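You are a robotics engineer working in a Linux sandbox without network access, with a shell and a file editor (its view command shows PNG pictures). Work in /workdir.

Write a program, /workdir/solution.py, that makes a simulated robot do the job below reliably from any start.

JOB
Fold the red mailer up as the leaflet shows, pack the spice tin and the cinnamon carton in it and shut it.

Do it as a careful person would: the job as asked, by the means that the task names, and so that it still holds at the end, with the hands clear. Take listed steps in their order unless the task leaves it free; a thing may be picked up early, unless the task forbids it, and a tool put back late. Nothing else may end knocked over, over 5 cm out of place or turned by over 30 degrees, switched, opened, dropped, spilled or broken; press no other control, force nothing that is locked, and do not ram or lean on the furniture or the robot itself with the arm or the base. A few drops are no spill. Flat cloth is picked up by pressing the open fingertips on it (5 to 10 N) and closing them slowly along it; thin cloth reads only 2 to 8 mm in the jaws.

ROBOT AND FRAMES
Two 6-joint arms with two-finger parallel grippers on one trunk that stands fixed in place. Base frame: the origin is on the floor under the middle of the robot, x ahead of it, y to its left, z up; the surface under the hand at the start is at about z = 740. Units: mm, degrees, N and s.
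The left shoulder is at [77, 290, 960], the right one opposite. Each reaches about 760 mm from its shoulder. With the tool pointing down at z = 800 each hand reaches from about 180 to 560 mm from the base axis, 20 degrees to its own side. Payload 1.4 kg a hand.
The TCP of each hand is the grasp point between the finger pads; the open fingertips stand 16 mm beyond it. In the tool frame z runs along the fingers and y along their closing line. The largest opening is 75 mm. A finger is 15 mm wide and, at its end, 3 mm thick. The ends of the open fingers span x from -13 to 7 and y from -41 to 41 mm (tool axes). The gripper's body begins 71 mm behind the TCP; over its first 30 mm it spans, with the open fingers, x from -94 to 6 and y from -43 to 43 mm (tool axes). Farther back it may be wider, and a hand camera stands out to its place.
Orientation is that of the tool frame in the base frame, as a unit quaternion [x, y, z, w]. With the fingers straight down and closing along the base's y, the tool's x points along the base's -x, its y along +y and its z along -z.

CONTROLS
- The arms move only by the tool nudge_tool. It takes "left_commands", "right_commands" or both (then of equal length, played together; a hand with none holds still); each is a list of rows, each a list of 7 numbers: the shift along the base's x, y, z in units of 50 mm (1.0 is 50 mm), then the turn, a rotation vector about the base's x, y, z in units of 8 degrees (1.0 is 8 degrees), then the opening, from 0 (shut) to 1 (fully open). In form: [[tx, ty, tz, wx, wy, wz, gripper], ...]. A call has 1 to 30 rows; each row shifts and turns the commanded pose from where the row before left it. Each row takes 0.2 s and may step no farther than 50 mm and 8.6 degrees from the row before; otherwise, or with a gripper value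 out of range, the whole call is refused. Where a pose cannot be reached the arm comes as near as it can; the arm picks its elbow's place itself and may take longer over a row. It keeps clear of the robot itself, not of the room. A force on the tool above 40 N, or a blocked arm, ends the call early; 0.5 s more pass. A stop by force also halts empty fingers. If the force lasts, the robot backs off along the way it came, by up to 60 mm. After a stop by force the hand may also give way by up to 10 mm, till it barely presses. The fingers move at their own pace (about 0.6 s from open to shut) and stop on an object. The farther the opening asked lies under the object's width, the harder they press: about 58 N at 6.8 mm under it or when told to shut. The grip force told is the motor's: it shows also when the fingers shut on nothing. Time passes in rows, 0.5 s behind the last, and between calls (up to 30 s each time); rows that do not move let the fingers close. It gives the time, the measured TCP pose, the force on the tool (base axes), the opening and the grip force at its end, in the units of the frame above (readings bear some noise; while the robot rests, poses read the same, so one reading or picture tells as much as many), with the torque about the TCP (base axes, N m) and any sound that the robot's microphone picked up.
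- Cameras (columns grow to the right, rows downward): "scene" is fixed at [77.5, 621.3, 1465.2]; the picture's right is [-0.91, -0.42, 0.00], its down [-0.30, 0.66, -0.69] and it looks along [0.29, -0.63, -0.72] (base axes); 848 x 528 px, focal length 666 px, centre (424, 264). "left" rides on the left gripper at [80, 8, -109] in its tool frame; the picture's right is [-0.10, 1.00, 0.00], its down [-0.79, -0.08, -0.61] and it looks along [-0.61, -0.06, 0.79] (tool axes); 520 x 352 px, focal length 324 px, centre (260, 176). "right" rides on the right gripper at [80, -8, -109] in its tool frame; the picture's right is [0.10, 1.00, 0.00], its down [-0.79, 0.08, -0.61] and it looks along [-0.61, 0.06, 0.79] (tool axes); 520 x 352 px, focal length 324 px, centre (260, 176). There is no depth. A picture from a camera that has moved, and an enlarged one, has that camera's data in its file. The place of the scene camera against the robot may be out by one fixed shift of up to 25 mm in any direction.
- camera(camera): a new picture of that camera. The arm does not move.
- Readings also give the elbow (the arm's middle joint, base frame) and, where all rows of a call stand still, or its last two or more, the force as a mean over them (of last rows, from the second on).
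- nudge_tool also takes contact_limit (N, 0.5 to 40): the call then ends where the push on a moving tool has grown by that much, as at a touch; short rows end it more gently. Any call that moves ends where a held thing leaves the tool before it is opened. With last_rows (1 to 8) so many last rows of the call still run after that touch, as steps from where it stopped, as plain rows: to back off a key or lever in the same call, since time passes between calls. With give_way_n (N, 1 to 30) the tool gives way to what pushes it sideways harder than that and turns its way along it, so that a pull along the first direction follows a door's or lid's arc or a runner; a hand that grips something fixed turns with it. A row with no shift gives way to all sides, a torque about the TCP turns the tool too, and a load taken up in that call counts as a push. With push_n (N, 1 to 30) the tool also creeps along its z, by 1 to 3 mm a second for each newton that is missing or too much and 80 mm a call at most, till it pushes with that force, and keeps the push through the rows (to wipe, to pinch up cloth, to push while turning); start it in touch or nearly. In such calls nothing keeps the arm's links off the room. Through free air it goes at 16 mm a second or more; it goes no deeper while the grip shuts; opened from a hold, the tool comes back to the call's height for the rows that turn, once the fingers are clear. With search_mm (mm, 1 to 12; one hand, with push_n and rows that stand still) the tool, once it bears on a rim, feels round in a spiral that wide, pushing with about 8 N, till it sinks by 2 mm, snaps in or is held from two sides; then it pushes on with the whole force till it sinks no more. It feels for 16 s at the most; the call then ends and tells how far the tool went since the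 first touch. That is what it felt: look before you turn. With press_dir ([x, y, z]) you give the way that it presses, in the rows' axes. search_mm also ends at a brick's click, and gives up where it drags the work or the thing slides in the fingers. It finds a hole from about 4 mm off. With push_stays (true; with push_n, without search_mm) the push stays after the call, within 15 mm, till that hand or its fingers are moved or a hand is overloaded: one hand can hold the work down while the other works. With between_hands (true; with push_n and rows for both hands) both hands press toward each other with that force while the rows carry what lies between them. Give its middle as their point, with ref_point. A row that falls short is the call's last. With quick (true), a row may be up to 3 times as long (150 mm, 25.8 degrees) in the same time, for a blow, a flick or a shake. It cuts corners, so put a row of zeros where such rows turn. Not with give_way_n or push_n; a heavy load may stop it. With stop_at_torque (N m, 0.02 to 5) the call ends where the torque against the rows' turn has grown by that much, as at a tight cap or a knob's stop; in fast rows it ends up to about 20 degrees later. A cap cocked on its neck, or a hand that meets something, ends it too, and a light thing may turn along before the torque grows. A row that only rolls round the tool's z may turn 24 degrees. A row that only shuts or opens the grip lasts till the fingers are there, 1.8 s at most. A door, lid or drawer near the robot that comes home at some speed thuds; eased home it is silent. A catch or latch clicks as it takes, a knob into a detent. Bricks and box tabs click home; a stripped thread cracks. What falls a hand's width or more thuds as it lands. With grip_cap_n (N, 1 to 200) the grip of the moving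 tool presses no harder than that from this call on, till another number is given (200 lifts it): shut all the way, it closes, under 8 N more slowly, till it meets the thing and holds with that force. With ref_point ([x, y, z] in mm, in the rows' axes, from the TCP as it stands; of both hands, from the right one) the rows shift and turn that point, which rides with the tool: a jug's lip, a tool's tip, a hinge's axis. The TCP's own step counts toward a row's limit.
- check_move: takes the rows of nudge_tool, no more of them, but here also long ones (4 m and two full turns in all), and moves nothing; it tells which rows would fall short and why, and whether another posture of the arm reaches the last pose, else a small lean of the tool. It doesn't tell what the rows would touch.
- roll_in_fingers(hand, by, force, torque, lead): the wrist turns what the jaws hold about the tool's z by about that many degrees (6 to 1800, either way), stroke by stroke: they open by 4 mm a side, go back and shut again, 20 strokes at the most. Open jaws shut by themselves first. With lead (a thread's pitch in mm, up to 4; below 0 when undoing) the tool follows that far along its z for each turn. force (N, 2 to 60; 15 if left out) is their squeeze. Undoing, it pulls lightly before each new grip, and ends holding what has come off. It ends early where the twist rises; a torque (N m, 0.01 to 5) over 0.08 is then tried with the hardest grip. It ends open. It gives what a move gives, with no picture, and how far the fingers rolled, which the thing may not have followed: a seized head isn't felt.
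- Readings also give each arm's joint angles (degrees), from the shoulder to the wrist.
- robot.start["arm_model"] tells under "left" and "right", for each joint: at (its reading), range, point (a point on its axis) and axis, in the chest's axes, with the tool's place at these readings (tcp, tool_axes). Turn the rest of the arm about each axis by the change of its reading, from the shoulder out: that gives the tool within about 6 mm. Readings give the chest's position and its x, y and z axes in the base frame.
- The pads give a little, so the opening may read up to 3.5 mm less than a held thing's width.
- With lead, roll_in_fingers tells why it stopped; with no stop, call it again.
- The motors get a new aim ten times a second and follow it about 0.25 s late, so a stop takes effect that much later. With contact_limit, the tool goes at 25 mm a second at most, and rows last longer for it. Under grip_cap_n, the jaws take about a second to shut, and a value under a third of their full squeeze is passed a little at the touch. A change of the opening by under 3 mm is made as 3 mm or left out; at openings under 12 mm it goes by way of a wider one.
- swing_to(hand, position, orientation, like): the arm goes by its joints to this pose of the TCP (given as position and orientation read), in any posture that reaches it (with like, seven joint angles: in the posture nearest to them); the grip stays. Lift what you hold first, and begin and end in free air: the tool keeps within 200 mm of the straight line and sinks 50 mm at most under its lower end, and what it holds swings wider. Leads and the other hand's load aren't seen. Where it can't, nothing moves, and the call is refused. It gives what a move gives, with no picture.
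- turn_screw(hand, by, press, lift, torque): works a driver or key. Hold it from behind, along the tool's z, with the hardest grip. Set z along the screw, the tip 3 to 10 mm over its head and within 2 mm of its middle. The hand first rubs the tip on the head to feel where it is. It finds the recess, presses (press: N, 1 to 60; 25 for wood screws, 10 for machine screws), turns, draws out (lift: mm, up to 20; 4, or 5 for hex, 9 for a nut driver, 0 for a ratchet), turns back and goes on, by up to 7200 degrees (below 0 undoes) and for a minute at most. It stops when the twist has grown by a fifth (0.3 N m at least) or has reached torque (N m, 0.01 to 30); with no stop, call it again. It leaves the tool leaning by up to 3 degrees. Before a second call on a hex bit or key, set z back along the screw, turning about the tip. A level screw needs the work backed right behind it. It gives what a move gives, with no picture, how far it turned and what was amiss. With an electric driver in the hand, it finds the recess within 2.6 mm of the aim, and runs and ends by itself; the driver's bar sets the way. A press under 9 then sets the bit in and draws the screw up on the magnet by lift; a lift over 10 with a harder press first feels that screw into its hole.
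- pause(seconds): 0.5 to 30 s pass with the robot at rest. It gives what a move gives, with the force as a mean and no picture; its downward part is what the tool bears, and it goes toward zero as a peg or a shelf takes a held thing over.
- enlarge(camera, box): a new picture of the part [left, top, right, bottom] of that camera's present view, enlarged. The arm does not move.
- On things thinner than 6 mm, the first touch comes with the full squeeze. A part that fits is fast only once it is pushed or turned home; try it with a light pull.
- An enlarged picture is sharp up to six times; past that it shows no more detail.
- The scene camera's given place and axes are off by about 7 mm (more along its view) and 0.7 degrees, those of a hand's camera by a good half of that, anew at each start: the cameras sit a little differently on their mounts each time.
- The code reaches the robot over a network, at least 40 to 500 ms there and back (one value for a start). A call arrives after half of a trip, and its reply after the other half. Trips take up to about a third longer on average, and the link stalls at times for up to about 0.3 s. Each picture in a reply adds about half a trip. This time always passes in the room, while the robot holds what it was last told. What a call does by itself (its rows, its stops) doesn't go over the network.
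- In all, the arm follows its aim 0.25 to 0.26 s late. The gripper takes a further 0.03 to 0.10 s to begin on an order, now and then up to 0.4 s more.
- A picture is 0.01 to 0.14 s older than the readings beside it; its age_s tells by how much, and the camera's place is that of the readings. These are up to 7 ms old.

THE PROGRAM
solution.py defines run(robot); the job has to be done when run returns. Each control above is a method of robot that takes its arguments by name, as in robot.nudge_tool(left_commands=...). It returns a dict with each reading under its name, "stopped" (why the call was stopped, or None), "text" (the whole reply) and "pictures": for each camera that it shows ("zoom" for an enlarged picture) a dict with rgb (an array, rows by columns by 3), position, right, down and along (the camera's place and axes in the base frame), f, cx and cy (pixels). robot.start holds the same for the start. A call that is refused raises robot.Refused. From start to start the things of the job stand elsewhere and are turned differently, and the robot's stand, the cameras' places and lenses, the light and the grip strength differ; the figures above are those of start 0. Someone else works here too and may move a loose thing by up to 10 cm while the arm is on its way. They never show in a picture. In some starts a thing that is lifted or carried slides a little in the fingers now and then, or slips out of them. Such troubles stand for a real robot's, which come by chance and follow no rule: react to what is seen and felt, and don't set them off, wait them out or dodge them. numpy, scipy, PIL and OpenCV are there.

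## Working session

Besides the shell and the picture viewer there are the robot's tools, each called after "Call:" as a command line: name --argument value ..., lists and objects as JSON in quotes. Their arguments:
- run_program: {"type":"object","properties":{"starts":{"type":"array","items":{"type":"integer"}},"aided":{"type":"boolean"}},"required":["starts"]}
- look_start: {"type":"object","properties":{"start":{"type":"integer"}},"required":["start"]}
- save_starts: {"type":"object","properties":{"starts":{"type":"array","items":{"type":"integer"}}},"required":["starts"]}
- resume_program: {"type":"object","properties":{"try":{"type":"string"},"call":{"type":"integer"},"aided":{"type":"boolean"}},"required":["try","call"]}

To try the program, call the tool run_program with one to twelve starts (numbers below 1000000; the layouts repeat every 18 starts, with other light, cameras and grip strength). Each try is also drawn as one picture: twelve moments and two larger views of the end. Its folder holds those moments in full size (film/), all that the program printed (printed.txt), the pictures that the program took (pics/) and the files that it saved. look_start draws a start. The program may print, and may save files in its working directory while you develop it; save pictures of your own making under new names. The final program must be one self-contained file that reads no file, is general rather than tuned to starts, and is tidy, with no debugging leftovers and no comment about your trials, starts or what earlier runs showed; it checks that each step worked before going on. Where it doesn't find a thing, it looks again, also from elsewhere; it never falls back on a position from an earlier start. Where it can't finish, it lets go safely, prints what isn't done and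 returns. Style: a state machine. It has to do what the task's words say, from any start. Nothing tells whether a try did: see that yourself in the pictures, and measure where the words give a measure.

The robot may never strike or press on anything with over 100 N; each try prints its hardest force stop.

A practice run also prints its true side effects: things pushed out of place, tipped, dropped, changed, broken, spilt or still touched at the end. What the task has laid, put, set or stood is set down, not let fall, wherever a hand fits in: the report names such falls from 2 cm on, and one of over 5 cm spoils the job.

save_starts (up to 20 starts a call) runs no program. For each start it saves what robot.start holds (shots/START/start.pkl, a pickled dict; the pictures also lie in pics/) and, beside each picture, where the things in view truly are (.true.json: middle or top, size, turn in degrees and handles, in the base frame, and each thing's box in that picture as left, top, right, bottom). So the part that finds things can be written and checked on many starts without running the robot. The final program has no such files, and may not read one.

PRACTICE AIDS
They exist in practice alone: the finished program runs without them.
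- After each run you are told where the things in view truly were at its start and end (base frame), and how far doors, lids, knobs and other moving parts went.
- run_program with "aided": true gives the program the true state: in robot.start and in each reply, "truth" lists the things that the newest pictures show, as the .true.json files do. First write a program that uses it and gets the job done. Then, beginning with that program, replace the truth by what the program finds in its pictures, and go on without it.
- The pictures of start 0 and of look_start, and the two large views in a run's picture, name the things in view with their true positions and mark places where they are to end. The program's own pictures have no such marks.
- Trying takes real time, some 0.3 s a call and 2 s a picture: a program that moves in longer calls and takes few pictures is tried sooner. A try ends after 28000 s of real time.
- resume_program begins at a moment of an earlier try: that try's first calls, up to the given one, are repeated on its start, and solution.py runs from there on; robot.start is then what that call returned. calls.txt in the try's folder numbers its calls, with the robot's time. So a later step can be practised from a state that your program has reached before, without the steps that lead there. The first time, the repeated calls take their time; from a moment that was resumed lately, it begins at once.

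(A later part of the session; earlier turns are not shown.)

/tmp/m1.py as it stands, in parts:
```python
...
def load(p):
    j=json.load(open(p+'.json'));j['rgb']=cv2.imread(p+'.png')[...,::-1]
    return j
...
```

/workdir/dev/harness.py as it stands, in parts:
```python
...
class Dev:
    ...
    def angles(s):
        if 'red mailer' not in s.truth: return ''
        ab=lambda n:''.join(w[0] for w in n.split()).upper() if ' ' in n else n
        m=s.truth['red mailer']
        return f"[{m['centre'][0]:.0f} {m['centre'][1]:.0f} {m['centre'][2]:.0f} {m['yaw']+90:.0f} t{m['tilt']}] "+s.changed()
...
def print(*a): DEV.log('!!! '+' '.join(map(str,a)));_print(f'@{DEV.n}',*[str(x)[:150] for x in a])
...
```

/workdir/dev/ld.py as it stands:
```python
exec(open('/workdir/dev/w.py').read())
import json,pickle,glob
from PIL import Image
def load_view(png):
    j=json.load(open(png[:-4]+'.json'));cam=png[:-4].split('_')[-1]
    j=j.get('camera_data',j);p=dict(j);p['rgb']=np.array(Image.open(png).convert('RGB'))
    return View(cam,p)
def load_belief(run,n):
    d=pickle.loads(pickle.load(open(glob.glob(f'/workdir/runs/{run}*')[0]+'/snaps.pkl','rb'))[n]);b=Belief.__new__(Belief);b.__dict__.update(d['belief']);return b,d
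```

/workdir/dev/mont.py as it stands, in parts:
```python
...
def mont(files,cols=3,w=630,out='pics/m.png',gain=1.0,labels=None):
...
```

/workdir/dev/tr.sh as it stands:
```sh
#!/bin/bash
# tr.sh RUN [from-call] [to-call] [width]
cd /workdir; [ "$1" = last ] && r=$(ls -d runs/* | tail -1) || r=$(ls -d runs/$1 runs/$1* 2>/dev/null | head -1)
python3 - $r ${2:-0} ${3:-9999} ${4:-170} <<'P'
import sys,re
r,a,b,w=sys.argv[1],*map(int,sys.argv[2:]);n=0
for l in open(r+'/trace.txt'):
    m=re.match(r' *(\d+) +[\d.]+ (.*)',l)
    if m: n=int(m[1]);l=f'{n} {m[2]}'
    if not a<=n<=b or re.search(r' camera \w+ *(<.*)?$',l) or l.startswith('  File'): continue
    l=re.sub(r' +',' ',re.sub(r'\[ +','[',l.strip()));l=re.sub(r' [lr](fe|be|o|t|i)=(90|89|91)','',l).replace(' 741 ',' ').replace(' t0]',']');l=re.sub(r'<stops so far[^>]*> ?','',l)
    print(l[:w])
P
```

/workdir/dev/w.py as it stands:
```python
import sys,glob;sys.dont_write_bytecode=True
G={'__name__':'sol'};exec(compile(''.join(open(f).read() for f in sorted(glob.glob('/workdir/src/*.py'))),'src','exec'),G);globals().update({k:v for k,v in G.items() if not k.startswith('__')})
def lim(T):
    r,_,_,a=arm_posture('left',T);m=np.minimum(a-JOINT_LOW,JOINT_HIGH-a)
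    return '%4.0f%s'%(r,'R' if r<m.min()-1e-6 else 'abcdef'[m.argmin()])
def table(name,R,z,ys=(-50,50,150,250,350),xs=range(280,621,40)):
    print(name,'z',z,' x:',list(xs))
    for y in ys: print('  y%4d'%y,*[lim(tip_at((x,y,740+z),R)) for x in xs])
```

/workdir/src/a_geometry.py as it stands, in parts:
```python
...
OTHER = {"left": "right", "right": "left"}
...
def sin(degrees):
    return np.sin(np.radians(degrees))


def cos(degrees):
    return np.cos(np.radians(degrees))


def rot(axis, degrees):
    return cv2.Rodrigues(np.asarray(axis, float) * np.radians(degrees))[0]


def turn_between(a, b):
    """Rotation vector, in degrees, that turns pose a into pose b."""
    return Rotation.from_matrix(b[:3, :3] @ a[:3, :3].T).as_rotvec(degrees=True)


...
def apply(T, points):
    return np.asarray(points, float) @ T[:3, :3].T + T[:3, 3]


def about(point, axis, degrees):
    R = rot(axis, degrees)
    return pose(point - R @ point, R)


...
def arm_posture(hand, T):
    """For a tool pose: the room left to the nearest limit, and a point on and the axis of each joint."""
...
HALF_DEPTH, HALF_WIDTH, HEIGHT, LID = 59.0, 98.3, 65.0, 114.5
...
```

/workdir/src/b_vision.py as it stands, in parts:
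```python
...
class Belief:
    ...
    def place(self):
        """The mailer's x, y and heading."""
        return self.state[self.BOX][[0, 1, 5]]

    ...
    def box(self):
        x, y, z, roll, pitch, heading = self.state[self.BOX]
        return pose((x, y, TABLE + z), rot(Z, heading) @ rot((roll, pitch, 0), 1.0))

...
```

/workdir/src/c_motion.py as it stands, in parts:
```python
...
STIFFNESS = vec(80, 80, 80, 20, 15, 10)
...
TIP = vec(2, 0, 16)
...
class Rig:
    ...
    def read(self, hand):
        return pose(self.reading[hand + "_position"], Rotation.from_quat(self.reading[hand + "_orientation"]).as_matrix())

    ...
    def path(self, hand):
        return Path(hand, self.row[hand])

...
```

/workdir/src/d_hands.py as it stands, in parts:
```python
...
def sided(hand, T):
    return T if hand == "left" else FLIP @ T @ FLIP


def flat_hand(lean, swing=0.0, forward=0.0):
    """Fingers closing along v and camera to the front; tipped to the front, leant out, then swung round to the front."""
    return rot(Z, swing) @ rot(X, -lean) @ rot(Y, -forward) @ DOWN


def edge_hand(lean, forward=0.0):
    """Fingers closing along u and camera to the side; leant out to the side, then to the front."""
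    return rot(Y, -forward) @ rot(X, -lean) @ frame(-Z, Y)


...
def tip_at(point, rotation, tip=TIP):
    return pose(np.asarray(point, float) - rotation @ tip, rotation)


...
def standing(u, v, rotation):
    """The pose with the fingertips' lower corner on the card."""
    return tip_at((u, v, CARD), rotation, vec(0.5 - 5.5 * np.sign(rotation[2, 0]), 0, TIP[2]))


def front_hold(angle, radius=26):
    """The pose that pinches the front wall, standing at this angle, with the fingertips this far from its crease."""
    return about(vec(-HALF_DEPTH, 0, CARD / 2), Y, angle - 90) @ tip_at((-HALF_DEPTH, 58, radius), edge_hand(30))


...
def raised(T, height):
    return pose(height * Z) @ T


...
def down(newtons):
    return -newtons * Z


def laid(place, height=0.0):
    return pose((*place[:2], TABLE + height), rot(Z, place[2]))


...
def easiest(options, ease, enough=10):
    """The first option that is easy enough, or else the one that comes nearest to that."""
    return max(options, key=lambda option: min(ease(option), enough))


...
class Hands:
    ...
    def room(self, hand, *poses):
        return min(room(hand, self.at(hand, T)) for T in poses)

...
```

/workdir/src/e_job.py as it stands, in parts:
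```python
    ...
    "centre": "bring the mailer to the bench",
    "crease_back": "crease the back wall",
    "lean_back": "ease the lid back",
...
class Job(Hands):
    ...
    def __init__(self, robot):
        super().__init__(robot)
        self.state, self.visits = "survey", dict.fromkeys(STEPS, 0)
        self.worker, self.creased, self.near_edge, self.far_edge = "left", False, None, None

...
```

```bash
cd /workdir; dev/tr.sh 074_start13 20 90 170 | grep -v "prise\|settle\|sight" | tail -42 | grep -v "raise_back\|close_look\|hover\|overview"; echo; dev/tr.sh 074_start3 195 246 190 | grep -v "fit\|close_look"
```

```text
fit 1.00/201 [386.3 64.2 -5.7]
fit 0.99/135 [386. 64.1 -5.8]
fit 1.00/250 [385.9 64.4 -5.7]
--- lay_blank @29
31 lay_blank l:[-7 128 -3] lag[7 -1 7] F[1 1 6] w0 r:[186 -110 -1] lag[3 2 5] F[-4 -3 12] w0 [387 68 -5]
32 lay_blank l:[-37 127 -3] lag[-11 -3 0] F[5 2 7] w0 r:[176 -86 0] lag[-5 7 -1] F[0 -3 9] w0 [373 69 -1]
33 lay_blank l:[-48 125 86] lag[1 -2 0] F[-1 1 -2] w0 r:[170 -81 88] lag[1 2 1] F[1 0 -3] w0 [373 69 742 -1]
fit 0.99/191 [372.6 65.8 -1.3]
fit 0.99/130 [372.2 65.3 -1.3]
fit 1.00/253 [372.2 65.4 -1.2]
--- lay_blank @37
fit 1.00/56 [369.7 62.8 -0.5]
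fit 0.93/50 [369.3 62.9 -0.8] lw=6
fit 0.93/53 [369.6 63.3 -0.8] lw=12
77 look_over l:[-1 215 159] lag[1 0 1] F[3 1 0] w0 r:[-1 -214 157] lag[1 -1 3] F[0 -1 -2] w0 [374 69 -2]
fit 0.93/123 [371.4 72.5 -2. ] b=37 lw=20
fit 0.76/110 [370.7 69.6 -2.3] b=38 lw=20
--- stand_back @79
80 bend_back l:[162 176 36] lag[0 -1 1] F[-7 -4 1] w0 r:[-12 -187 1] lag[4 3 4] F[0 -1 21] w75 [374 69 742 -2]
81 bend_back l:[13 83 57] lag[-18 -18 7] F[2 7 3] w0 r:[-13 -187 1] lag[5 2 4] F[1 0 20] w74 [367 71 743 0 t1] BW=126
82 pause [367 71 743 0 t1]
83 bend_back l:[111 179 113] lag[2 1 -2] F[-4 -2 1] w0 r:[-13 -187 1] lag[5 2 4] F[1 -2 22] w75 [367 71 742 0]
84 bend_back l:[61 208 132] lag[-1 2 -2] F[3 1 0] w0 r:[-7 -183 65] lag[-1 -2 0] F[1 0 -1] w75 [367 71 742 0] BW=62
85 look_over l:[-1 216 160] lag[1 -1 0] F[4 1 2] w0 r:[0 -217 159] lag[0 2 1] F[-2 -2 0] w0 [367 71 742 0]
fit 0.87/111 [363. 71.2 -0.1] b=60 l=2 lw=19
fit 0.74/96 [362.4 72.2 -0.1] b=61 l=2 lw=19
--- centre @87
88 take_wing l:[116 152 158] lag[2 -2 1] F[-9 -1 -1] w75 r:[-49 -201 168] lag[-1 1 2] F[4 2 1] w0 [367 71 742 0]
89 take_wing l:[111 109 115] lag[3 -2 3] F[1 0 0] w2 [367 71 742 0]
!!! Could not bring the mailer to the bench: the left hand cannot reach [544. 135. 888.]
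90 let_go l:[24 181 115] lag[1 0 1] F[4 1 0] w16 [367 71 0]

195 put_in l:[-5 4 99] lag[3 0 4] F[-4 3 0] w52 [400 14 -12] tin[394 19 841 80 8]in[-7 4 101]
196 put_in l:[-3 4 31] lag[5 0 2] F[2 -1 1] w52 [400 14 -12] tin[396 21 772 80 9]in[-5 6 32]
197 set_down l:[-6 6 15] lag[7 -2 4] F[1 0 4] w52 [395 15 -11] tin[394 23 757 80 9]in[-3 8 17]
198 set_down l:[-14 23 81] lag[4 -2 5] F[0 0 -2] w57 [392 17 -11] lid=-2 tin[393 24 753 80 0]in[0 7 13]
199 put_in l:[0 215 160] lag[0 0 0] F[-5 0 -1] w57 [392 17 -11]
--- pack_tin @199
sight spice left [392.3 15.7 78.9] mis 1.5 err [-0.7 -5.3]
203 slide l:[7 6 13] lag[0 1 -1] F[-1 1 1] w0 [392 11 -13] tin[372 25 753 80 0]in[-23 9 13]
204 slide l:[-3 217 159] lag[3 -2 1] F[-6 0 -1] w0 [392 11 -13] tin[369 26 753 81 0]in[-26 9 13]
--- pack_tin @204
sight spice left [367.4 20.9 80.7] mis 1.3 err [-1.6 -5.1]
--- pack_carton @207
sight cinna right [497.5 -339.6 -14.1] mis 1.5 err [-1.5 -8.6]
210 put_in l:[-2 218 159] lag[2 -3 1] F[-3 0 -1] w75 [392 11 -13]
212 put_in l:[-2 277 158] lag[2 -2 2] F[-7 -1 -1] w75 [392 11 -13]
213 take r:[178 -313 11] lag[1 0 0] F[-1 0 1] w75 [392 11 -13]
214 take r:[180 -313 11] lag[-1 0 0] F[-1 -1 2] w43 [392 11 -13] carton[499 -329 750 166 0]
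215 take r:[177 -313 28] lag[3 0 5] F[0 1 -2] w43 [392 11 -13] carton[496 -329 767 166 1]
216 put_in r:[-22 -251 33] lag[1 1 2] F[4 1 -2] w43 [392 11 -13] carton[316 -233 770 -104 2]
217 put_in r:[-2 -4 101] lag[0 0 1] F[-3 -7 -2] w43 [392 11 -13] carton[391 4 840 -103 8]in[1 -7 100]
218 put_in r:[34 -6 41] lag[4 2 2] F[2 1 1] w43 [396 10 -13] carton[427 -7 779 -103 21]in[34 -10 39] tin[372 26 753 80 0]in[-27 10 13]
219 set_down r:[31 -13 22] lag[7 9 10] F[1 0 1] w43 [396 10 -13] carton[422 -12 761 -103 20]in[30 -16 21]
220 set_down r:[14 -22 94] lag[-1 1 2] F[3 4 -1] w48 [396 10 -13] carton[425 -13 753 -103 0]in[33 -16 13]
221 put_in r:[0 -214 160] lag[0 -1 0] F[3 2 1] w48 [396 10 -13]
--- pack_carton @221
sight cinna right [425.1 -13. 77. ] mis 1.8 err [0.1 -0. ]
--- pack_tight @224
sight spice left [370.8 19.3 79.8] mis 4.5 err [-1.2 -6.7]
228 slide l:[-10 8 25] lag[-2 -1 -2] F[-2 0 3] w0 [396 10 -13] tin[378 23 753 80 0]in[-20 9 13]
229 slide l:[-3 216 161] lag[3 -1 -1] F[1 -1 0] w0 [396 10 -13]
--- pack_tight @229
sight spice left [376.6 17.2 78.9] mis 1.1 err [-1.4 -5.8]
233 slide l:[-24 11 24] lag[12 -5 -1] F[-1 0 6] w0 [396 10 -13]
234 slide l:[-1 218 157] lag[1 -3 3] F[-1 -1 0] w0 [396 10 -13]
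--- pack_tight @234
sight spice left [377. 16.9 78.9] mis 1.1 err [-2. -6.1]
238 slide l:[-11 6 24] lag[-2 0 -2] F[-3 1 5] w0 [396 10 -13] tin[382 21 753 79 0]in[-16 8 13]
239 slide l:[-1 215 160] lag[1 0 0] F[-2 0 0] w0 [396 10 -13]
--- pack_tight @239
sight spice left [380. 14.9 78.8] mis 1.2 err [-2. -6.1]
--- fold_tuck @242
243 look_at_lid l:[7 152 230] lag[3 -2 0] F[-5 0 -3] w75 r:[9 -151 227] lag[1 1 3] F[-2 -1 -3] w75 [396 10 -13]
!!! Could not fold the tuck flap: the left hand cannot reach [468. 210. 922.]
246 let_go l:[7 153 229] lag[1 0 2] F[0 -1 0] w75 [396 10 -13]
```

```bash
cd /workdir; dev/tr.sh 074_start1 296 345 210 | grep -v "close_look"
```

```text
296 tuck_in l:[5 -11 226] lag[4 0 -1] F[-3 1 -1] w61 r:[80 -4 38] lag[0 2 4] F[-1 0 1] w0 [409 -10 -5]
297 tuck_in l:[6 -11 185] lag[3 0 -2] F[3 -1 2] w61 r:[65 -4 38] lag[-2 2 4] F[4 0 -4] w0 [406 -10 -5] carton[438 -19 753 -96 0]in[33 -6 13] tin[391 -7 753 -96 0]in[-15 2 13]
298 tuck_in l:[5 -12 178] lag[4 1 -3] F[1 0 2] w61 r:[65 -4 38] lag[-2 2 4] F[4 0 -3] w0 [406 -10 -5]
299 tuck_in l:[7 -10 177] lag[2 -1 -3] F[-5 1 0] w61 r:[63 -4 38] lag[0 2 4] F[0 -1 -1] w0 [404 -10 -5] carton[436 -18 753 -96 0]in[33 -5 13] tin[389 -6 753 -96 0]in[-15 3 13]
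300 tuck_in l:[6 -11 176] lag[0 -1 -2] F[3 -2 2] w61 r:[62 -3 38] lag[1 1 4] F[4 0 -1] w0 [404 -9 -5]
301 tuck_in l:[-9 -10 157] lag[-1 -1 2] F[4 -1 2] w61 r:[62 -3 38] lag[1 1 4] F[3 0 -1] w0 [403 -9 -5] lid=29 TF=69
302 tuck_in l:[-22 -9 136] lag[-2 -3 2] F[3 -1 2] w57 r:[61 -3 38] lag[2 1 4] F[3 0 -2] w0 [403 -9 -5] lid=40 tin[387 -6 753 -96 0]in[-16 2 13] TF=77
303 tuck_in l:[-23 -9 136] lag[-2 -2 2] F[3 0 2] w57 r:[61 -3 38] lag[2 1 4] F[2 0 -1] w0 [403 -9 -5]
304 tuck_in l:[-24 -9 129] lag[-3 -3 -3] F[0 0 3] w53 r:[61 -3 38] lag[2 1 4] F[3 0 -2] w0 [403 -9 -5] carton[434 -18 753 -96 0]in[32 -6 13] TF=84
305 tuck_in l:[-26 -9 126] lag[-1 -2 0] F[2 0 3] w53 r:[61 -3 38] lag[2 1 4] F[1 -1 -1] w0 [403 -9 -5] lid=44
306 tuck_in l:[-29 -8 118] lag[2 -3 3] F[0 1 2] w47 r:[60 -2 38] lag[3 0 4] F[1 -1 1] w0 [402 -9 -5] lid=48 TF=97
307 tuck_in l:[-29 -8 118] lag[1 -3 3] F[1 1 3] w48 r:[60 -1 38] lag[3 -1 4] F[3 -1 -1] w0 [402 -9 -5]
308 tuck_in l:[-29 -9 118] lag[2 -2 3] F[-2 3 2] w48 r:[59 0 39] lag[4 -2 3] F[2 -1 -2] w0 [401 -9 -4]
309 tuck_in l:[-29 -11 120] lag[1 -1 0] F[0 2 2] w48 r:[58 1 39] lag[5 -3 3] F[4 0 -2] w0 [400 -9 -4] carton[432 -17 753 -95 0]in[32 -6 13] tin[385 -6 753 -95 0]in[-15 2 13]
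310 tuck_in l:[-29 -13 117] lag[2 1 -3] F[2 0 1] w38 r:[56 3 39] lag[7 -5 3] F[6 -1 -1] w0 [399 -10 -4] TF=115
311 tuck_in l:[-28 -12 116] lag[-1 0 -2] F[1 -1 4] w38 r:[56 3 39] lag[7 -5 3] F[6 -2 -1] w0 [399 -10 -4] TF=117
312 tuck_in l:[-28 -14 108] lag[-7 2 -7] F[0 0 4] w38 r:[56 3 39] lag[7 -5 3] F[6 -2 -1] w0 [399 -10 -4] lid=50 TF=126
313 tuck_in l:[-29 -15 107] lag[-6 3 -6] F[0 0 3] w38 r:[57 2 39] lag[6 -4 3] F[2 0 -1] w0 [399 -10 -4]
314 tuck_in l:[-30 -15 105] lag[-4 3 -4] F[-1 1 4] w38 r:[57 2 39] lag[6 -4 3] F[3 0 -2] w0 [399 -10 -4]
315 tuck_in l:[-31 -14 104] lag[-4 3 -3] F[-1 -1 4] w38 r:[57 2 40] lag[6 -4 2] F[4 0 -3] w0 [399 -10 -4] lid=52
316 tuck_in l:[-39 -14 90] lag[-1 2 -3] F[0 -1 5] w42 r:[58 2 40] lag[5 -4 2] F[1 1 0] w0 [399 -10 -4] lid=62 TF=119
317 tuck_in l:[-41 -10 88] lag[-1 1 1] F[-4 2 3] w50 r:[61 0 40] lag[2 -2 2] F[3 2 -3] w0 [399 -9 -4] lid=68 TF=104
318 tuck_in l:[-37 -11 92] lag[-6 2 -2] F[-3 1 4] w50 [399 -9 -4]
319 tuck_in l:[-29 -8 172] lag[3 0 2] F[-1 0 -1] w50 r:[60 -205 101] lag[0 0 1] F[3 -2 -1] w0 [399 -9 -4] lid=38 tin[383 -5 753 -96 0]in[-16 3 13] TF=71
320 look_at_lid l:[10 150 231] lag[0 0 -1] F[0 -1 1] w74 r:[9 -150 229] lag[1 0 1] F[3 0 2] w75 [399 -9 -4]
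fit 1.00/140 [393.2 -3.7 -3.4] f=91 b=90 l=40 t=70 lw=85 rw=92
fit 0.93/155 [393.6 -2.1 -3.3] f=91 b=90 l=39 t=70 lw=85 rw=92
--- tuck_in @322
323 tuck_in l:[-18 -9 188] lag[0 -2 2] F[-3 2 -1] w58 r:[77 -3 42] lag[3 1 0] F[2 0 0] w0 [399 -9 -4]
324 tuck_in l:[-19 -9 148] lag[1 -2 0] F[1 0 2] w58 r:[65 -4 39] lag[-2 2 3] F[4 0 -4] w0 [397 -9 -5] carton[429 -17 753 -96 0]in[33 -5 13] tin[381 -5 753 -96 0]in[-16 3 13]
325 tuck_in l:[-18 -10 140] lag[0 -2 0] F[0 0 1] w58 r:[65 -3 39] lag[-2 1 3] F[3 0 -2] w0 [397 -9 -5]
326 tuck_in l:[-18 -10 140] lag[0 -2 0] F[0 0 1] w58 r:[64 -3 39] lag[-1 1 3] F[4 0 -2] w0 [397 -9 -5]
327 tuck_in l:[-22 -9 133] lag[1 -2 1] F[3 0 -1] w58 r:[64 -3 39] lag[-1 1 3] F[3 0 -2] w0 [397 -9 -5] lid=41
328 tuck_in l:[-27 -8 125] lag[3 -3 1] F[4 -1 0] w53 r:[64 -3 39] lag[-1 1 3] F[3 0 -4] w0 [397 -9 -5] lid=47 TF=77
329 tuck_in l:[-26 -8 125] lag[3 -3 1] F[3 0 1] w53 r:[64 -3 39] lag[-1 1 3] F[-1 -1 1] w0 [396 -9 -5] TF=79
330 tuck_in l:[-26 -9 125] lag[1 -2 0] F[-2 3 0] w53 r:[63 -2 39] lag[0 0 3] F[7 -1 -2] w0 [396 -8 -5] carton[427 -17 753 -96 0]in[32 -6 13] TF=81
331 tuck_in l:[-25 -9 121] lag[1 -3 -1] F[3 -1 2] w48 r:[62 -2 39] lag[1 0 3] F[4 -1 0] w0 [395 -8 -4] tin[379 -5 753 -96 0]in[-16 2 13] TF=96
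332 tuck_in l:[-28 -6 112] lag[5 -5 2] F[-1 0 4] w39 r:[61 -2 39] lag[2 0 3] F[5 -2 -1] w0 [395 -8 -4] lid=55 TF=111
333 tuck_in l:[-27 -7 113] lag[3 -5 1] F[-2 1 2] w39 r:[61 -1 39] lag[2 -1 3] F[0 -3 2] w0 [394 -8 -4] TF=114
334 tuck_in l:[-26 -8 115] lag[1 -3 -1] F[-3 2 1] w39 r:[59 1 40] lag[4 -3 2] F[5 -3 0] w0 [393 -8 -4] carton[424 -15 753 -95 0]in[31 -5 13] lid=52 tin[377 -4 753 -95 0]in[-16 3 13] TF=117
335 tuck_in l:[-23 -16 113] lag[-10 5 -12] F[1 -1 1] w39 r:[57 3 41] lag[6 -5 1] F[6 -3 0] w0 [391 -8 -3] carton[422 -15 753 -95 0]in[31 -5 13] lid=47 tin[375 -4 753 -95 0]in[-16 3 13] TF=128
336 tuck_in l:[-26 -16 110] lag[-8 5 -9] F[-1 1 3] w39 r:[57 3 41] lag[6 -5 1] F[1 -1 1] w0 [390 -8 -3] TF=125
337 tuck_in l:[-29 -16 107] lag[-5 4 -6] F[1 -1 4] w40 r:[58 3 41] lag[5 -5 1] F[3 0 -1] w0 [390 -7 -4] lid=51
338 tuck_in l:[-32 -15 104] lag[-2 3 -3] F[1 0 4] w40 r:[57 2 41] lag[6 -4 1] F[-2 -1 1] w0 [390 -6 -4] lid=53 TF=122
339 tuck_in l:[-41 -14 87] lag[2 2 0] F[-1 -2 5] w40 r:[58 0 41] lag[5 -2 1] F[4 2 -1] w0 [390 -6 -4] lid=66 tin[374 -2 753 -95 0]in[-16 3 13] TF=119
340 tuck_in l:[-42 -9 86] lag[0 1 3] F[-3 0 3] w50 r:[59 -1 40] lag[4 -1 2] F[-1 1 0] w0 [390 -5 -4] carton[421 -13 753 -95 0]in[31 -6 13] lid=69 TF=104
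341 tuck_in l:[-39 -10 91] lag[-5 2 -1] F[-2 1 3] w50 [390 -5 -4]
342 tuck_in l:[-28 -7 171] lag[2 -1 3] F[-1 -1 -3] w50 r:[59 -203 99] lag[1 -2 3] F[3 -1 -2] w0 [390 -5 -4] lid=40 TF=73
343 look_at_lid l:[9 152 229] lag[1 -2 1] F[1 -1 -1] w74 r:[10 -150 227] lag[0 0 3] F[6 0 2] w75 [390 -5 -4]
fit 1.00/142 [384.2 1.4 -3. ] f=91 b=90 l=42 t=72 lw=85 rw=92
fit 0.90/142 [384.1 2.2 -2.9] f=91 b=90 l=42 t=72 lw=85 rw=92
--- tuck_in @345
```

```bash
cd /workdir; dev/tr.sh 074_start3 100 192 150 | awk '/---/{print} /\[[0-9]+ -?[0-9]+( 7[0-9]+)? -?[0-9]+( t[0-9]+)?\]/{match($0,/\] w[0-9]+ \[[0-9]+ [^]]*\]/); s=substr($0,RSTART,RLENGTH); sub(/.*\[/,"[",s); if(s!=p){print $1,$2,s}; p=s}' | tr '\n' ';'; python3 - <<'E'
import sys;sys.path.insert(0,'dev')
from mont import mont
mont(['runs/074_start2/film/07_135s.png','runs/074_start13/film/11_212s.png','runs/074_start10/film/09_187s.png','runs/074_start10/film/11_236s.png'],2,700)
E
```

```text
100 scoop_front [411 2 1];104 settle ;110 prise [411 2 1];118 scoop_front [414 3 -1];121 scoop_front [414 4 -1];122 raise_front [409 1 742 1];123 raise_front [409 -1 1];124 pause ;125 raise_front [386 2 742 0];--- right_ears @126;127 fold_ears [388 2 742 1];129 pause ;130 fold_ears [388 2 742 1];132 pause ;133 fold_ears [388 2 742 1];--- left_ears @135;136 hold_front [387 2 1];137 hold_front [388 2 742 1];138 release_front [387 2 1];141 pause ;142 fold_ears [387 2 1];144 pause ;145 fold_ears [387 2 1];146 fold_ears [387 3 1];--- left_wall @147;148 prop_back [386 3 2];150 lift_flap [386 2 757 2 t9];151 lift_flap [386 1 756 2 t9];152 lift_flap [388 -2 1];157 roll_wall [389 -2 1];158 roll_wall [389 -1 742 1];159 roll_wall [389 -1 1];161 roll_wall ;162 roll_wall [389 -1 1];163 roll_wall [389 -1 742 1];--- right_wall @165;166 hold_front [388 0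 742 1 t1];167 hold_front [388 0 743 1 t1];169 lift_flap [385 2 758 1 t9];170 lift_flap [385 3 758 1 t9];171 lift_flap [385 4 742 2];172 lift_flap [385 3 742 2];177 roll_wall [385 3 742 2 t1];178 roll_wall [386 3 2];179 roll_wall ;180 roll_wall [386 3 2];182 roll_wall [386 3 744 2 t2];185 release_front [384 2 2];--- pack_tin @185;186 close_look [400 14 -12];
```

View /workdir/pics/m.png

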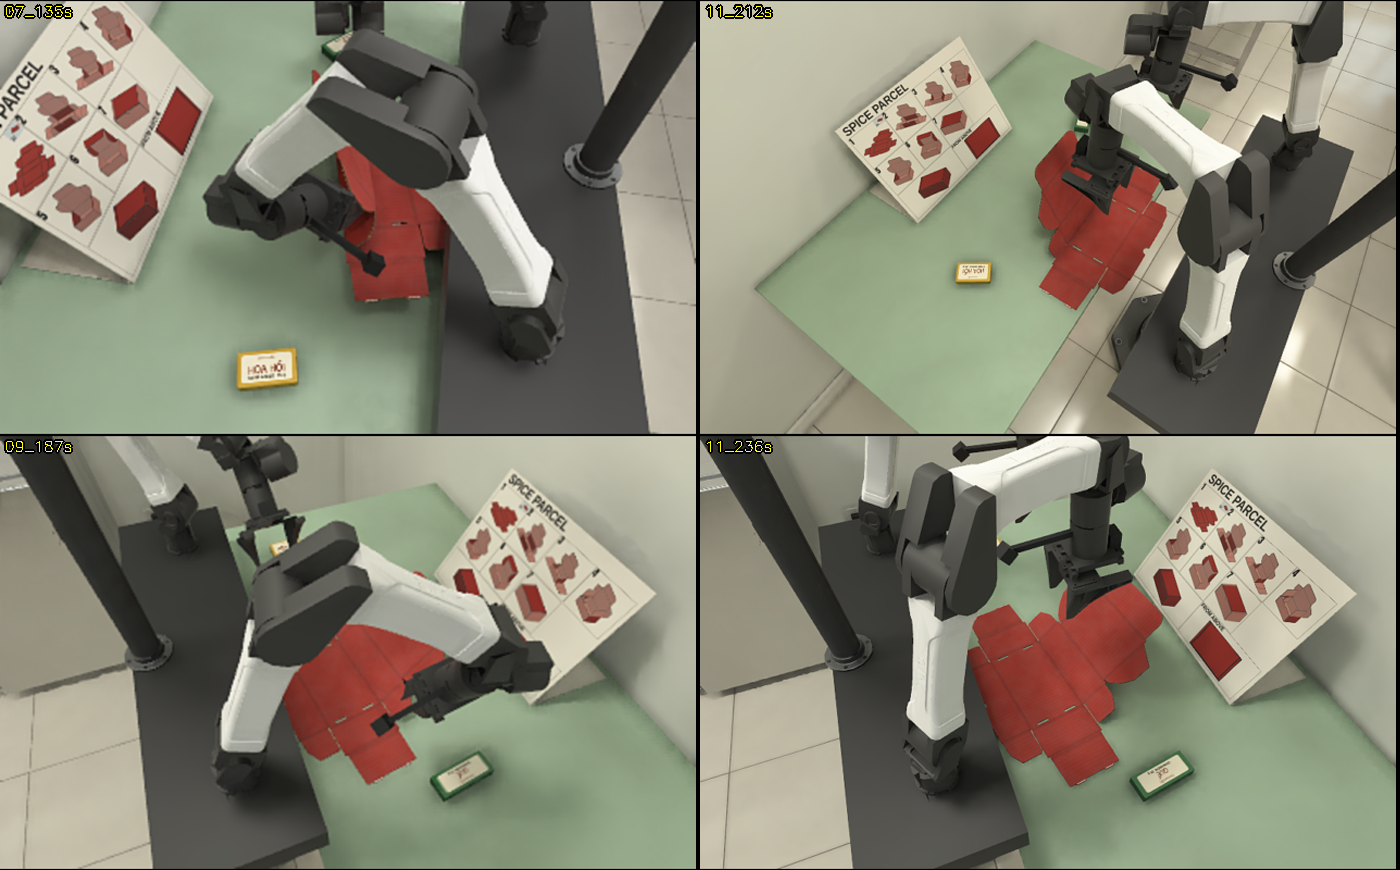

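```bash
cd /workdir; for s in 4 8 16; do dev/tr.sh 074_start$s 280 400 170 | grep -B5 -A9 -m1 -e "--- press_lid" | grep -v "look_at\|pause" | cut -c1-170; dev/tr.sh 074_start$s 280 400 190 | grep tuck_in | tail -6 | head -3;  echo; done; dev/tr.sh 074_start1 250 296 170 | grep "fit\|lower_lid\|---"
```

```text
339 tuck_in l:[-41 -12 87] lag[-2 4 3] F[-3 0 2] w50 [391 -8 -1] lid=78 TF=100
340 tuck_in l:[-28 -7 172] lag[2 -1 2] F[-1 1 -3] w50 r:[60 -203 98] lag[0 -2 4] F[4 -2 -1] w0 [390 -8 -1]
fit 1.00/128 [394.6 -12.5 -0.8] f=92 b=89 l=80 t=90 lw=94 rw=92
fit 0.91/125 [395.1 -10.9 -0.6] f=92 b=90 l=80 t=96 lw=94 rw=92
--- press_lid @343
344 press_lid l:[-45 -8 97] lag[1 0 -1] F[1 0 2] w50 [390 -8 -1]
345 press_lid l:[-49 -6 71] lag[4 -2 3] F[1 1 12] w50 [390 -8 -1] lid=91 TF=88
347 press_lid l:[-45 -8 151] lag[2 -1 2] F[-3 1 -2] w50 [390 -8 -1]
fit 0.97/133 [395.4 -12.2 -1. ] f=92 b=90 l=87 t=96 lw=94 rw=92
fit 0.97/167 [396.3 -10.1 -0.7] f=92 b=90 l=87 t=97 lw=94 rw=92
!!! The mailer is folded, packed and shut.
--- end
335 tuck_in l:[-31 -12 91] lag[-7 1 -4] F[-1 0 2] w42 r:[56 3 40] lag[7 -5 2] F[3 -1 0] w0 [392 -9 0] carton[426 -18 753 -90 0]in[34 -9 13]
336 tuck_in l:[-33 -12 90] lag[-6 1 -3] F[-2 1 2] w42 r:[56 3 40] lag[7 -5 2] F[-2 -1 2] w0 [391 -9 0] tin[372 2 753 90 0]in[-19 11 13]
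337 tuck_in l:[-33 -12 89] lag[-5 1 -2] F[-1 1 3] w42 r:[56 3 40] lag[7 -5 2] F[4 0 -1] w0 [391 -9 0]

311 tuck_in l:[-38 -9 84] lag[-5 1 6] F[-3 1 2] w50 [402 -9 1] lid=81 TF=98
312 tuck_in l:[-26 -8 172] lag[0 0 3] F[-1 0 -2] w50 r:[60 -203 102] lag[0 -2 0] F[3 0 -1] w0 [402 -9 1]
fit 0.98/152 [396.5 -10.2 0.8] f=92 b=90 l=83 t=80 lw=91 rw=91
fit 0.93/157 [396.7 -7.7 0.8] f=91 b=90 l=82 t=80 lw=91 rw=91
--- press_lid @315
316 press_lid l:[-45 -9 93] lag[0 1 -1] F[1 0 3] w50 [402 -9 1]
317 press_lid l:[-49 -6 70] lag[3 -2 4] F[0 0 14] w49 [402 -9 1] lid=91 TF=88
319 press_lid l:[-42 -9 149] lag[0 1 4] F[-1 1 -2] w50 [402 -9 1]
fit 0.92/156 [396.7 -8. 0.2] f=92 b=90 l=87 t=80 lw=91 rw=91
fit 0.84/150 [397.5 -6.8 0.6] f=91 b=90 l=86 t=80 lw=91 rw=91
!!! The mailer is folded, packed and shut.
--- end
307 tuck_in l:[-29 -10 104] lag[-2 -2 -3] F[-5 1 1] w40 r:[59 0 39] lag[4 -2 3] F[4 -3 -1] w0 [405 -10 1]
308 tuck_in l:[-33 -10 91] lag[-3 -1 -4] F[-5 0 5] w40 r:[59 0 39] lag[4 -2 3] F[3 -3 0] w0 [404 -10 1] lid=72
309 tuck_in l:[-34 -11 89] lag[-2 -1 -2] F[-3 2 3] w40 r:[59 1 40] lag[4 -3 2] F[5 -3 -1] w0 [404 -10 1]

354 tuck_in l:[-41 -11 85] lag[-2 3 5] F[-3 1 2] w51 [401 1 1] lid=79 TF=99
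355 tuck_in l:[-25 -9 172] lag[-1 1 3] F[2 -2 -1] w51 r:[59 -204 99] lag[1 -1 3] F[-1 1 -1] w0 [401 2 1]
fit 1.00/103 [393.5 -1.7 1.3] f=91 b=89 l=81 t=86 lw=94 rw=90
fit 0.86/138 [393.4 0. 1.3] f=90 b=89 l=81 t=90 lw=94 rw=90
--- press_lid @358
359 press_lid l:[-45 -11 94] lag[1 3 0] F[-2 1 2] w50 [401 2 1]
360 press_lid l:[-48 -8 70] lag[3 0 3] F[0 2 13] w50 [401 2 1] lid=91 TF=88
362 press_lid l:[-44 -10 150] lag[1 2 3] F[-2 0 -3] w50 [401 2 1]
fit 1.00/120 [394.1 -5.9 1.2] f=91 b=89 l=87 t=90 lw=94 rw=90
fit 0.75/103 [395. -1.6 1.4] f=91 b=89 l=87 t=90 lw=94 rw=90
!!! The mailer is folded, packed and shut.
--- end
350 tuck_in l:[-38 -11 83] lag[2 0 4] F[-3 3 5] w40 r:[62 -3 41] lag[1 1 1] F[-1 0 1] w0 [397 2 1]
351 tuck_in l:[-37 -11 83] lag[2 0 4] F[-2 1 2] w39 r:[63 -2 41] lag[0 0 1] F[6 0 -2] w0 [398 1 1]
352 tuck_in l:[-35 -11 84] lag[0 0 3] F[-2 3 2] w40 r:[60 -3 39] lag[3 1 3] F[1 0 -1] w0 [399 1 1] carton[431 -8 753 -88 0]in[32 -10 13] tin[379 9 753 92 0]in[-20 8 13]

fit 0.95/191 [392.7 2.3 -1.3] f=91 b=90 l=3 t=60 rw=3
fit 0.92/184 [394.1 1.4 -0.9] f=91 b=90 l=2 t=60 rw=3
--- right_wing @254
fit 1.00/136 [395.4 -0.6 -1.7] f=91 b=90 l=3 t=60 rw=3
fit 0.96/171 [397. 2.5 -3.1] f=91 b=90 t=59 rw=93
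fit 0.98/219 [395.8 1.4 -2.9] f=91 b=90 t=60 rw=94
--- left_wing @269
fit 1.00/122 [395.8 3.3 -2.8] f=91 b=90 l=-2 t=60 rw=94
fit 0.98/177 [394. 1.6 -2.3] f=91 b=90 t=59 lw=72 rw=93
fit 0.97/198 [395.2 2. -2.1] f=91 b=90 t=59 lw=86 rw=93
--- lower_lid @284
285 lower_lid l:[36 75 216] lag[1 -1 1] F[0 1 1] w75 [400 -3 -3]
286 lower_lid l:[36 10 121] lag[-9 -8 -7] F[4 2 10] w75 [403 -9 742 -4] carton[434 -17 753 -95 0]in[31 -6 13] tin[387 -6 753 -95 0]in[-16 2 13] TF=91
287 lower_lid l:[40 12 117] lag[-15 -10 -3] F[2 1 13] w75 [403 -10 742 -4] TF=94
288 lower_lid l:[27 12 111] lag[-13 -10 -6] F[0 2 15] w75 [403 -10 -4] lid=10
289 lower_lid l:[23 12 106] lag[-15 -10 -11] F[0 3 14] w75 [403 -10 742 -4] lid=19 TF=100
290 lower_lid l:[1 9 79] lag[2 -7 5] F[-1 1 7] w75 [417 -16 -8] carton[448 -27 753 -99 0]in[32 -7 13] lid=46 tin[401 -12 753 -99 0]in[-16 2 13] TF=79
291 lower_lid l:[6 3 85] lag[-6 -1 -13] F[-2 4 11] w74 [418 -17 -8] FW=91
292 lower_lid l:[-33 72 190] lag[1 1 -2] F[2 -3 0] w75 [409 -10 -5] carton[441 -19 753 -96 0]in[33 -6 13] FW=90 lid=22 tin[394 -7 753 -96 0]in[-15 2 13] TF=61
fit 0.95/152 [402.3 -3.5 -3.5] f=91 b=90 l=24 t=59 lw=86 rw=92
fit 0.93/151 [402.8 -2.2 -3.7] f=91 b=90 l=24 t=59 lw=86 rw=92
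--- tuck_in @295
```

```bash
cd /workdir; for s in 16 13 4 8 3; do echo == $s; dev/tr.sh 074_start$s 0 70 170 | grep "lay_blank l" | awk 'NR%3!=1' ; done; cat > /tmp/a.py <<'E'
exec(open('/workdir/dev/ld.py').read())
for run,n in (('074_start2',70),('074_start10',85),('074_start13',79),('074_start3',None),('074_start16',None),('074_start1',None),('074_start8',None),('074_start4',None)):
    sn=pickle.load(open(f'/workdir/runs/{run}/snaps.pkl','rb'))
    for k,v in sn.items():
        d=pickle.loads(v)
        if d['state'] in('stand_back','crease_back') and (n is None or k==n):
            b,_=load_belief(run,k);hand=d['job']['worker'];holder=OTHER[hand];first=b.angles['back']-18
            rm=lambda h,*P:min(room(h,b.box@sided(h,T)) for T in P)
            def behind(angle,v,s):
                radius=np.interp(angle, (30, 70, 100, 135), (110, 125, 125, 90))
                return tip_at((HALF_DEPTH + radius * cos(angle), v, radius * sin(angle)), flat_hand(50, s))
            fs=easiest((0,15,30,45),lambda s:rm(hand,*[behind(first,v,s) for v in (65,175)]));ls=easiest((0,-15,-30,-45),lambda s:rm(hand,behind(150,65,s)))
            st=easiest((0,10,-10,20,-20,30,-30),lambda s:rm(holder,standing(-8,188,rot(Z,s)@edge_hand(38)),raised(standing(-8,188,rot(Z,s)@edge_hand(38)),70)))
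            print(run,d['state'],hand,b.place.round(),round(first),fs,ls,st,round(rm(holder,standing(-8,188,rot(Z,st)@edge_hand(38)))),round(d['job']['far_edge']),round(d['job']['near_edge']))
E
python3 /tmp/a.py
```

```text
== 16
34 lay_blank l:[215 19 3] lag[9 -16 0] F[-4 7 10] w0 r:[-53 -119 2] lag[-11 4 -1] F[5 -1 7] w0 [279 127 14]
35 lay_blank l:[224 6 91] lag[1 -3 3] F[-1 1 -2] w0 r:[-64 -118 89] lag[-2 3 2] F[-1 0 -3] w0 [280 127 742 13]
42 lay_blank l:[197 83 3] lag[12 -10 0] F[-5 4 9] w0 r:[-16 -126 2] lag[-11 0 0] F[4 0 7] w0 [281 127 8]
43 lay_blank l:[211 77 92] lag[0 -4 1] F[-1 1 -2] w0 r:[-24 -131 90] lag[-2 4 2] F[1 -1 -1] w0 [281 127 742 8]
== 13
24 lay_blank l:[-124 135 -3] lag[-18 -1 -1] F[4 1 6] w0 r:[-80 -113 3] lag[-9 0 -2] F[5 1 8] w0 [388 68 -6]
25 lay_blank l:[-141 134 85] lag[-1 0 0] F[-1 0 -2] w0 r:[-88 -117 89] lag[-1 3 3] F[0 0 -2] w0 [387 68 742 -5]
32 lay_blank l:[-37 127 -3] lag[-11 -3 0] F[5 2 7] w0 r:[176 -86 0] lag[-5 7 -1] F[0 -3 9] w0 [373 69 -1]
33 lay_blank l:[-48 125 86] lag[1 -2 0] F[-1 1 -2] w0 r:[170 -81 88] lag[1 2 1] F[1 0 -3] w0 [373 69 742 -1]
== 4
34 lay_blank l:[106 125 2] lag[-12 2 -1] F[5 0 5] w0 r:[-82 -108 4] lag[-13 -1 -1] F[5 -1 7] w0 [360 33 11]
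35 lay_blank l:[96 129 93] lag[-2 -3 -1] F[1 0 -3] w0 r:[-94 -110 90] lag[-1 1 2] F[-1 0 -2] w0 [358 33 742 11]
== 8
34 lay_blank l:[199 79 2] lag[11 -14 -1] F[-3 6 9] w0 r:[-22 -129 2] lag[-9 3 0] F[5 0 7] w0 [353 -24 27]
35 lay_blank l:[204 66 90] lag[6 0 2] F[5 -6 0] w0 r:[-33 -128 90] lag[1 3 2] F[2 1 -1] w0 [353 -24 27]
== 3
34 lay_blank l:[-29 126 5] lag[-11 0 0] F[5 1 6] w0 r:[160 -108 -3] lag[-10 -2 0] F[6 1 6] w0 [352 63 -2]
35 lay_blank l:[-39 129 93] lag[-1 -3 1] F[2 -1 -2] w0 r:[152 -111 87] lag[-2 2 0] F[6 4 -1] w0 [350 63 -2]
074_start2 stand_back left [290.  30.  12.] 19 0 -45 0 31 575 119
074_start10 stand_back right [ 288. -108.    9.] 20 15 0 0 20 574 118
074_start13 stand_back left [371.  70.  -2.] 20 15 0 0 45 765 319
074_start3 stand_back left [351.  59.  -3.] 20 15 0 0 39 675 248
074_start3 crease_back left [411.  -3.   1.] 49 15 0 0 34 675 248
074_start16 stand_back left [277. 125.   7.] 18 0 -30 0 39 560 103
074_start16 crease_back left [410.   2.  -2.] 52 15 0 0 40 560 103Traceback (most recent call last):
  File "/tmp/a.py", line 7, in <module>
    b,_=load_belief(run,k);hand=d['job']['worker'];holder=OTHER[hand];first=b.angles['back']-18
        ~~~~~~~~~~~^^^^^^^
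  File "<string>", line 9, in load_belief
KeyError: 69
```

```bash
cd /workdir; cat > /tmp/a.py <<'E'
exec(open('/workdir/dev/ld.py').read())
np.set_printoptions(precision=1,suppress=True)
def off(hand,T,F):
    _,p,a,ang=arm_posture(hand,T);tq=(a*np.cross(apply(T,TIP)-p,F)).sum(1)/1000;o=np.degrees(tq/STIFFNESS);aim=T
    for P,A,O in reversed(list(zip(p,a,o))): aim=about(P,A,O)@aim
    return o,(aim-T)[:3,3],np.linalg.norm(turn_between(T,aim)).round(1),ang.round()
for name,hand,pl,T,N in (('s10','left',(288,-108,9),standing(-8,188,edge_hand(38)),22),('s16','right',(277,125,7),standing(-8,188,edge_hand(38)),22),('s2','right',(290,30,12),standing(-8,188,edge_hand(38)),22),('s13','right',(371,70,-2),standing(-8,188,edge_hand(38)),22),('bench','right',(410,0,0),standing(-8,188,edge_hand(38)),22),('front','right',(410,0,0),standing(-15,58,edge_hand(40)),24),('hold','right',(385,0,0),front_hold(86),18)):
    print(name,*off(hand,laid(pl)@sided(hand,T),down(N)))
E
python3 /tmp/a.py; grep -h "blocked" runs/*/trace.txt | grep -v '!!!' | cut -c1-110 | tail
```

```text
s10 [0.  4.3 3.1 6.  3.6 0. ] [-42.9  49.7 -34.3] 13.8 [ 40.  17. 153. -21.  66. -34.]
s16 [0.  4.8 3.1 3.8 5.3 0. ] [-38.9 -45.  -38.5] 12.9 [ 34.  25. 136.  -1.  57. -57.]
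s2 [0.  4.2 2.4 0.4 6.4 0. ] [-30.9 -26.8 -30.4] 9.5 [ 15.  26. 132.  19.  52. -86.]
s13 [ 0.   5.1  3.1  3.2  5.7 -0. ] [-47.  -34.6 -41.1] 12.7 [ 20.  28. 130.   5.  55. -62.]
bench [0.  5.2 2.9 1.  6.3 0. ] [-43.9 -23.  -42.3] 11.1 [  7.  34. 117.  23.  52. -82.]
front [0.  6.7 4.  4.2 6.4 0. ] [-57.9 -48.  -61.3] 16.1 [ 26.  37. 115.   8.  55. -58.]
hold [0.  4.3 3.  3.6 2.1 0.3] [-38.7 -36.9 -37.1] 11.3 [ 37.  22. 130.   6.  69. -50.]
195 489.4 shut_lid l:[-37 -43 130] lag[0 0 0] F[0 0 1] w50 <stopped:stopped in row 7 (left hand): the arm was 
<run_path>.Snag: a move ended early: stopped in row 7 (left hand): the arm was blocked (hand on something outs
 86 180.4 bend_back l:[ -9 182   8] lag[0 0 0] F[0 1 0] w75 r:[  42 -193  141] lag[0 0 0] F[0 1 0] w0 <stopped
```

```bash
cd /workdir; cat > /tmp/a.py <<'E'
import json,glob
for s in range(18):
    L=None;M=None
    for f in glob.glob(f'/workdir/shots/{s}/pics/*.true.json'):
        j=json.load(open(f));j=j if isinstance(j,list) else j.get('things',j)
        for t in j:
            if t['name']=='leaflet':L=t
            if t['name']=='red mailer':M=t
    print(s,L and {k:v for k,v in L.items() if k in('centre','size','yaw','tilt')},M and M['centre'])
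E
python3 /tmp/a.py
```

```text
0 None [329.0, -13.0, 741.0]
1 None [302.0, -53.0, 741.0]
2 None [276.0, 40.0, 741.0]
3 None [373.0, 64.0, 741.0]
4 None [432.0, 31.0, 741.0]
5 None [308.0, 69.0, 741.0]
6 None [307.0, 46.0, 741.0]
7 None [309.0, 7.0, 741.0]
8 None [352.0, -23.0, 741.0]
9 None [291.0, 43.0, 741.0]
10 None [279.0, -103.0, 741.0]
11 None [355.0, 101.0, 741.0]
12 None [424.0, 91.0, 741.0]
13 None [464.0, 43.0, 741.0]
14 None [305.0, -51.0, 741.0]
15 None [335.0, 3.0, 741.0]
16 None [279.0, 127.0, 741.0]
17 None [380.0, -160.0, 741.0]
```

```bash
cd /workdir; cat > /tmp/a.py <<'E'
import pickle,glob
seen={}
for f in sorted(glob.glob('/workdir/runs/0[5-7]*/snaps.pkl')):
    try: sn=pickle.load(open(f,'rb'))
    except Exception: continue
    if not sn: continue
    d=pickle.loads(sn[max(sn)]) if False else None
    import io
    class U(pickle.Unpickler):
        def find_class(s,m,n):
            try: return super().find_class(m,n)
            except Exception: return type(n,(),{})
    try: d=U(io.BytesIO(sn[max(sn)])).load()
    except Exception as e: continue
    t=d['truth'].get('leaflet');k=f.split('start')[1].split('/')[0]
    if t and k not in seen: seen[k]=1;print(k,{a:b for a,b in t.items() if a not in('name','box','handles')},round(d['job'].get('far_edge') or 0))
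E
python3 /tmp/a.py
```

```text
0 {'centre': [731.0, 0.0, 873.0], 'size': [420.0, 193.0, 265.0], 'yaw': -90.0, 'tilt': 0, 'foot_top_z': [740.0, 1005.0]} 0
1 {'centre': [729.0, -88.0, 873.0], 'size': [420.0, 193.0, 265.0], 'yaw': -91.0, 'tilt': 0, 'foot_top_z': [740.0, 1005.0]} 0
13 {'centre': [885.0, 130.0, 873.0], 'size': [420.0, 193.0, 265.0], 'yaw': -90.0, 'tilt': 0, 'foot_top_z': [740.0, 1005.0]} 0
3 {'centre': [778.0, 52.0, 873.0], 'size': [420.0, 193.0, 265.0], 'yaw': -90.0, 'tilt': 0, 'foot_top_z': [740.0, 1005.0]} 0
16 {'centre': [728.0, 121.0, 873.0], 'size': [420.0, 193.0, 265.0], 'yaw': -92.0, 'tilt': 0, 'foot_top_z': [740.0, 1005.0]} 560
```

```bash
cd /workdir; dev/tr.sh 074_start16 196 262 190 | grep -v "fit\|close_look\|let_go\|overview" | cut -c1-175
```

```text
sight spice left [422.7 534.4 132.2] mis 1.2 err [-7.3 5.4]
199 put_in r:[-2 -216 160] lag[2 1 0] F[-4 0 -1] w75 [399 13 2]
201 put_in r:[-2 -276 159] lag[2 1 1] F[6 2 1] w75 [399 13 2]
202 take l:[49 521 17] lag[-2 1 -6] F[0 -1 3] w75 [399 13 2] tin[425 594 750 -50 0]
203 take l:[58 529 17] lag[-11 -7 -6] F[2 1 4] w0 [399 13 2] tin[413 583 750 -60 0]
204 take l:[45 522 29] lag[3 1 4] F[-2 -1 -3] w0 [399 13 2] tin[410 581 750 -63 0]
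!!! Could not pack the spice tin: the spice tin is not in the jaws
--- pack_tin @212
sight spice left [400.9 586.8 118.3] mis 1.1 err [-9.1 5.8]
sight spice left [403.9 588.2 117.3] mis 0.9 err [-6.1 7.2]
217 put_in r:[-1 -216 158] lag[1 1 2] F[4 2 2] w75 [399 13 2]
219 put_in r:[0 -277 158] lag[0 2 2] F[4 0 1] w75 [399 13 2]
220 take l:[31 577 11] lag[1 0 0] F[-3 -3 2] w75 [399 13 2]
221 take l:[29 575 8] lag[3 2 2] F[-1 -2 1] w52 [399 13 2]
222 take l:[29 576 26] lag[3 1 7] F[1 1 -3] w52 [399 13 2] tin[409 581 767 -63 0]
223 put_in l:[-25 250 32] lag[5 0 3] F[2 0 -1] w52 [399 13 2] tin[364 264 775 92 2]
224 put_in l:[-5 4 101] lag[3 0 2] F[-1 1 0] w52 [399 13 2] tin[397 19 842 92 8]in[-2 6 102]
225 put_in l:[-3 3 30] lag[4 1 3] F[-3 4 1] w52 [399 13 2] tin[400 20 772 92 9]in[1 7 32]
226 set_down l:[-6 7 15] lag[7 -3 6] F[-1 1 3] w52 [399 13 2] tin[396 23 757 92 8]in[-3 10 17]
227 set_down l:[-14 21 82] lag[4 0 6] F[4 -4 -2] w56 [395 13 3] tin[396 24 753 93 0]in[2 11 13]
228 put_in l:[-1 214 159] lag[1 1 1] F[4 -2 0] w56 [395 13 3]
--- pack_tin @228
sight spice left [390.4 19.7 93.9] mis 1.7 err [-5.6 -4.3]
232 slide l:[10 6 11] lag[-3 2 1] F[0 1 0] w0 [395 13 3] tin[374 20 753 96 0]in[-21 8 13]
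233 slide l:[-3 215 156] lag[3 0 4] F[-1 -1 -2] w0 [395 13 3]
--- pack_tin @233
sight spice left [365.8 15.9 98.1] mis 3.2 err [-7.2 -4.1]
237 slide l:[6 6 12] lag[1 1 0] F[-2 2 1] w0 [395 13 3] tin[371 20 753 96 0]in[-24 8 13]
238 slide l:[-4 216 158] lag[4 -1 2] F[0 0 -3] w0 [395 13 3]
--- pack_tin @238
sight spice left [363.9 15.4 97. ] mis 3.3 err [-6.1 -4.6]
--- pack_carton @241
sight cinna right [258.8 -283.7 132.5] mis 1.4 err [-2.2 -3.7]
244 put_in l:[-2 214 159] lag[2 1 1] F[0 -1 -1] w74 [395 13 3]
246 put_in l:[-1 274 160] lag[1 1 0] F[3 -1 0] w74 [395 13 3]
247 take r:[-147 -292 11] lag[3 3 0] F[1 0 2] w75 [395 13 3]
248 take r:[-147 -291 9] lag[3 2 1] F[-1 1 1] w43 [395 13 3] carton[259 -282 750 132 0]
249 take r:[-145 -292 32] lag[0 3 1] F[0 0 -2] w43 [395 13 3] carton[262 -283 772 132 0]
250 put_in r:[-19 -251 34] lag[-1 1 1] F[-1 -1 1] w43 [395 13 3] carton[386 -240 774 -88 2]
251 put_in r:[-4 -7 102] lag[2 3 1] F[-5 -6 0] w43 [395 13 3] carton[392 6 842 -88 8]in[-3 -7 102]
252 put_in r:[34 -6 39] lag[4 2 3] F[-2 -4 1] w43 [396 13 2] carton[430 7 779 -88 21]in[34 -7 39]
253 set_down r:[30 -10 23] lag[8 6 11] F[-1 -2 0] w43 [396 13 2] carton[427 3 763 -88 20]in[31 -11 23]
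254 set_down r:[12 -6 97] lag[0 2 2] F[5 5 0] w48 [396 13 2] carton[429 3 753 -87 0]in[33 -11 13] tin[366 21 753 93 0]in[-30 9 13]
255 put_in r:[1 -217 157] lag[-1 2 3] F[4 2 1] w48 [396 13 2]
--- pack_carton @255
sight cinna left [423.2 -1.3 93.1] mis 1.4 err [-5.8 -4.3]
--- pack_tight @258
sight spice left [360.9 16.7 -86.5] mis 4.6 err [-5.1 -4.3]
262 slide l:[-20 9 25] lag[7 -2 -2] F[-2 1 6] w0 [396 13 2] tin[377 18 753 93 0]in[-19 6 13]
```

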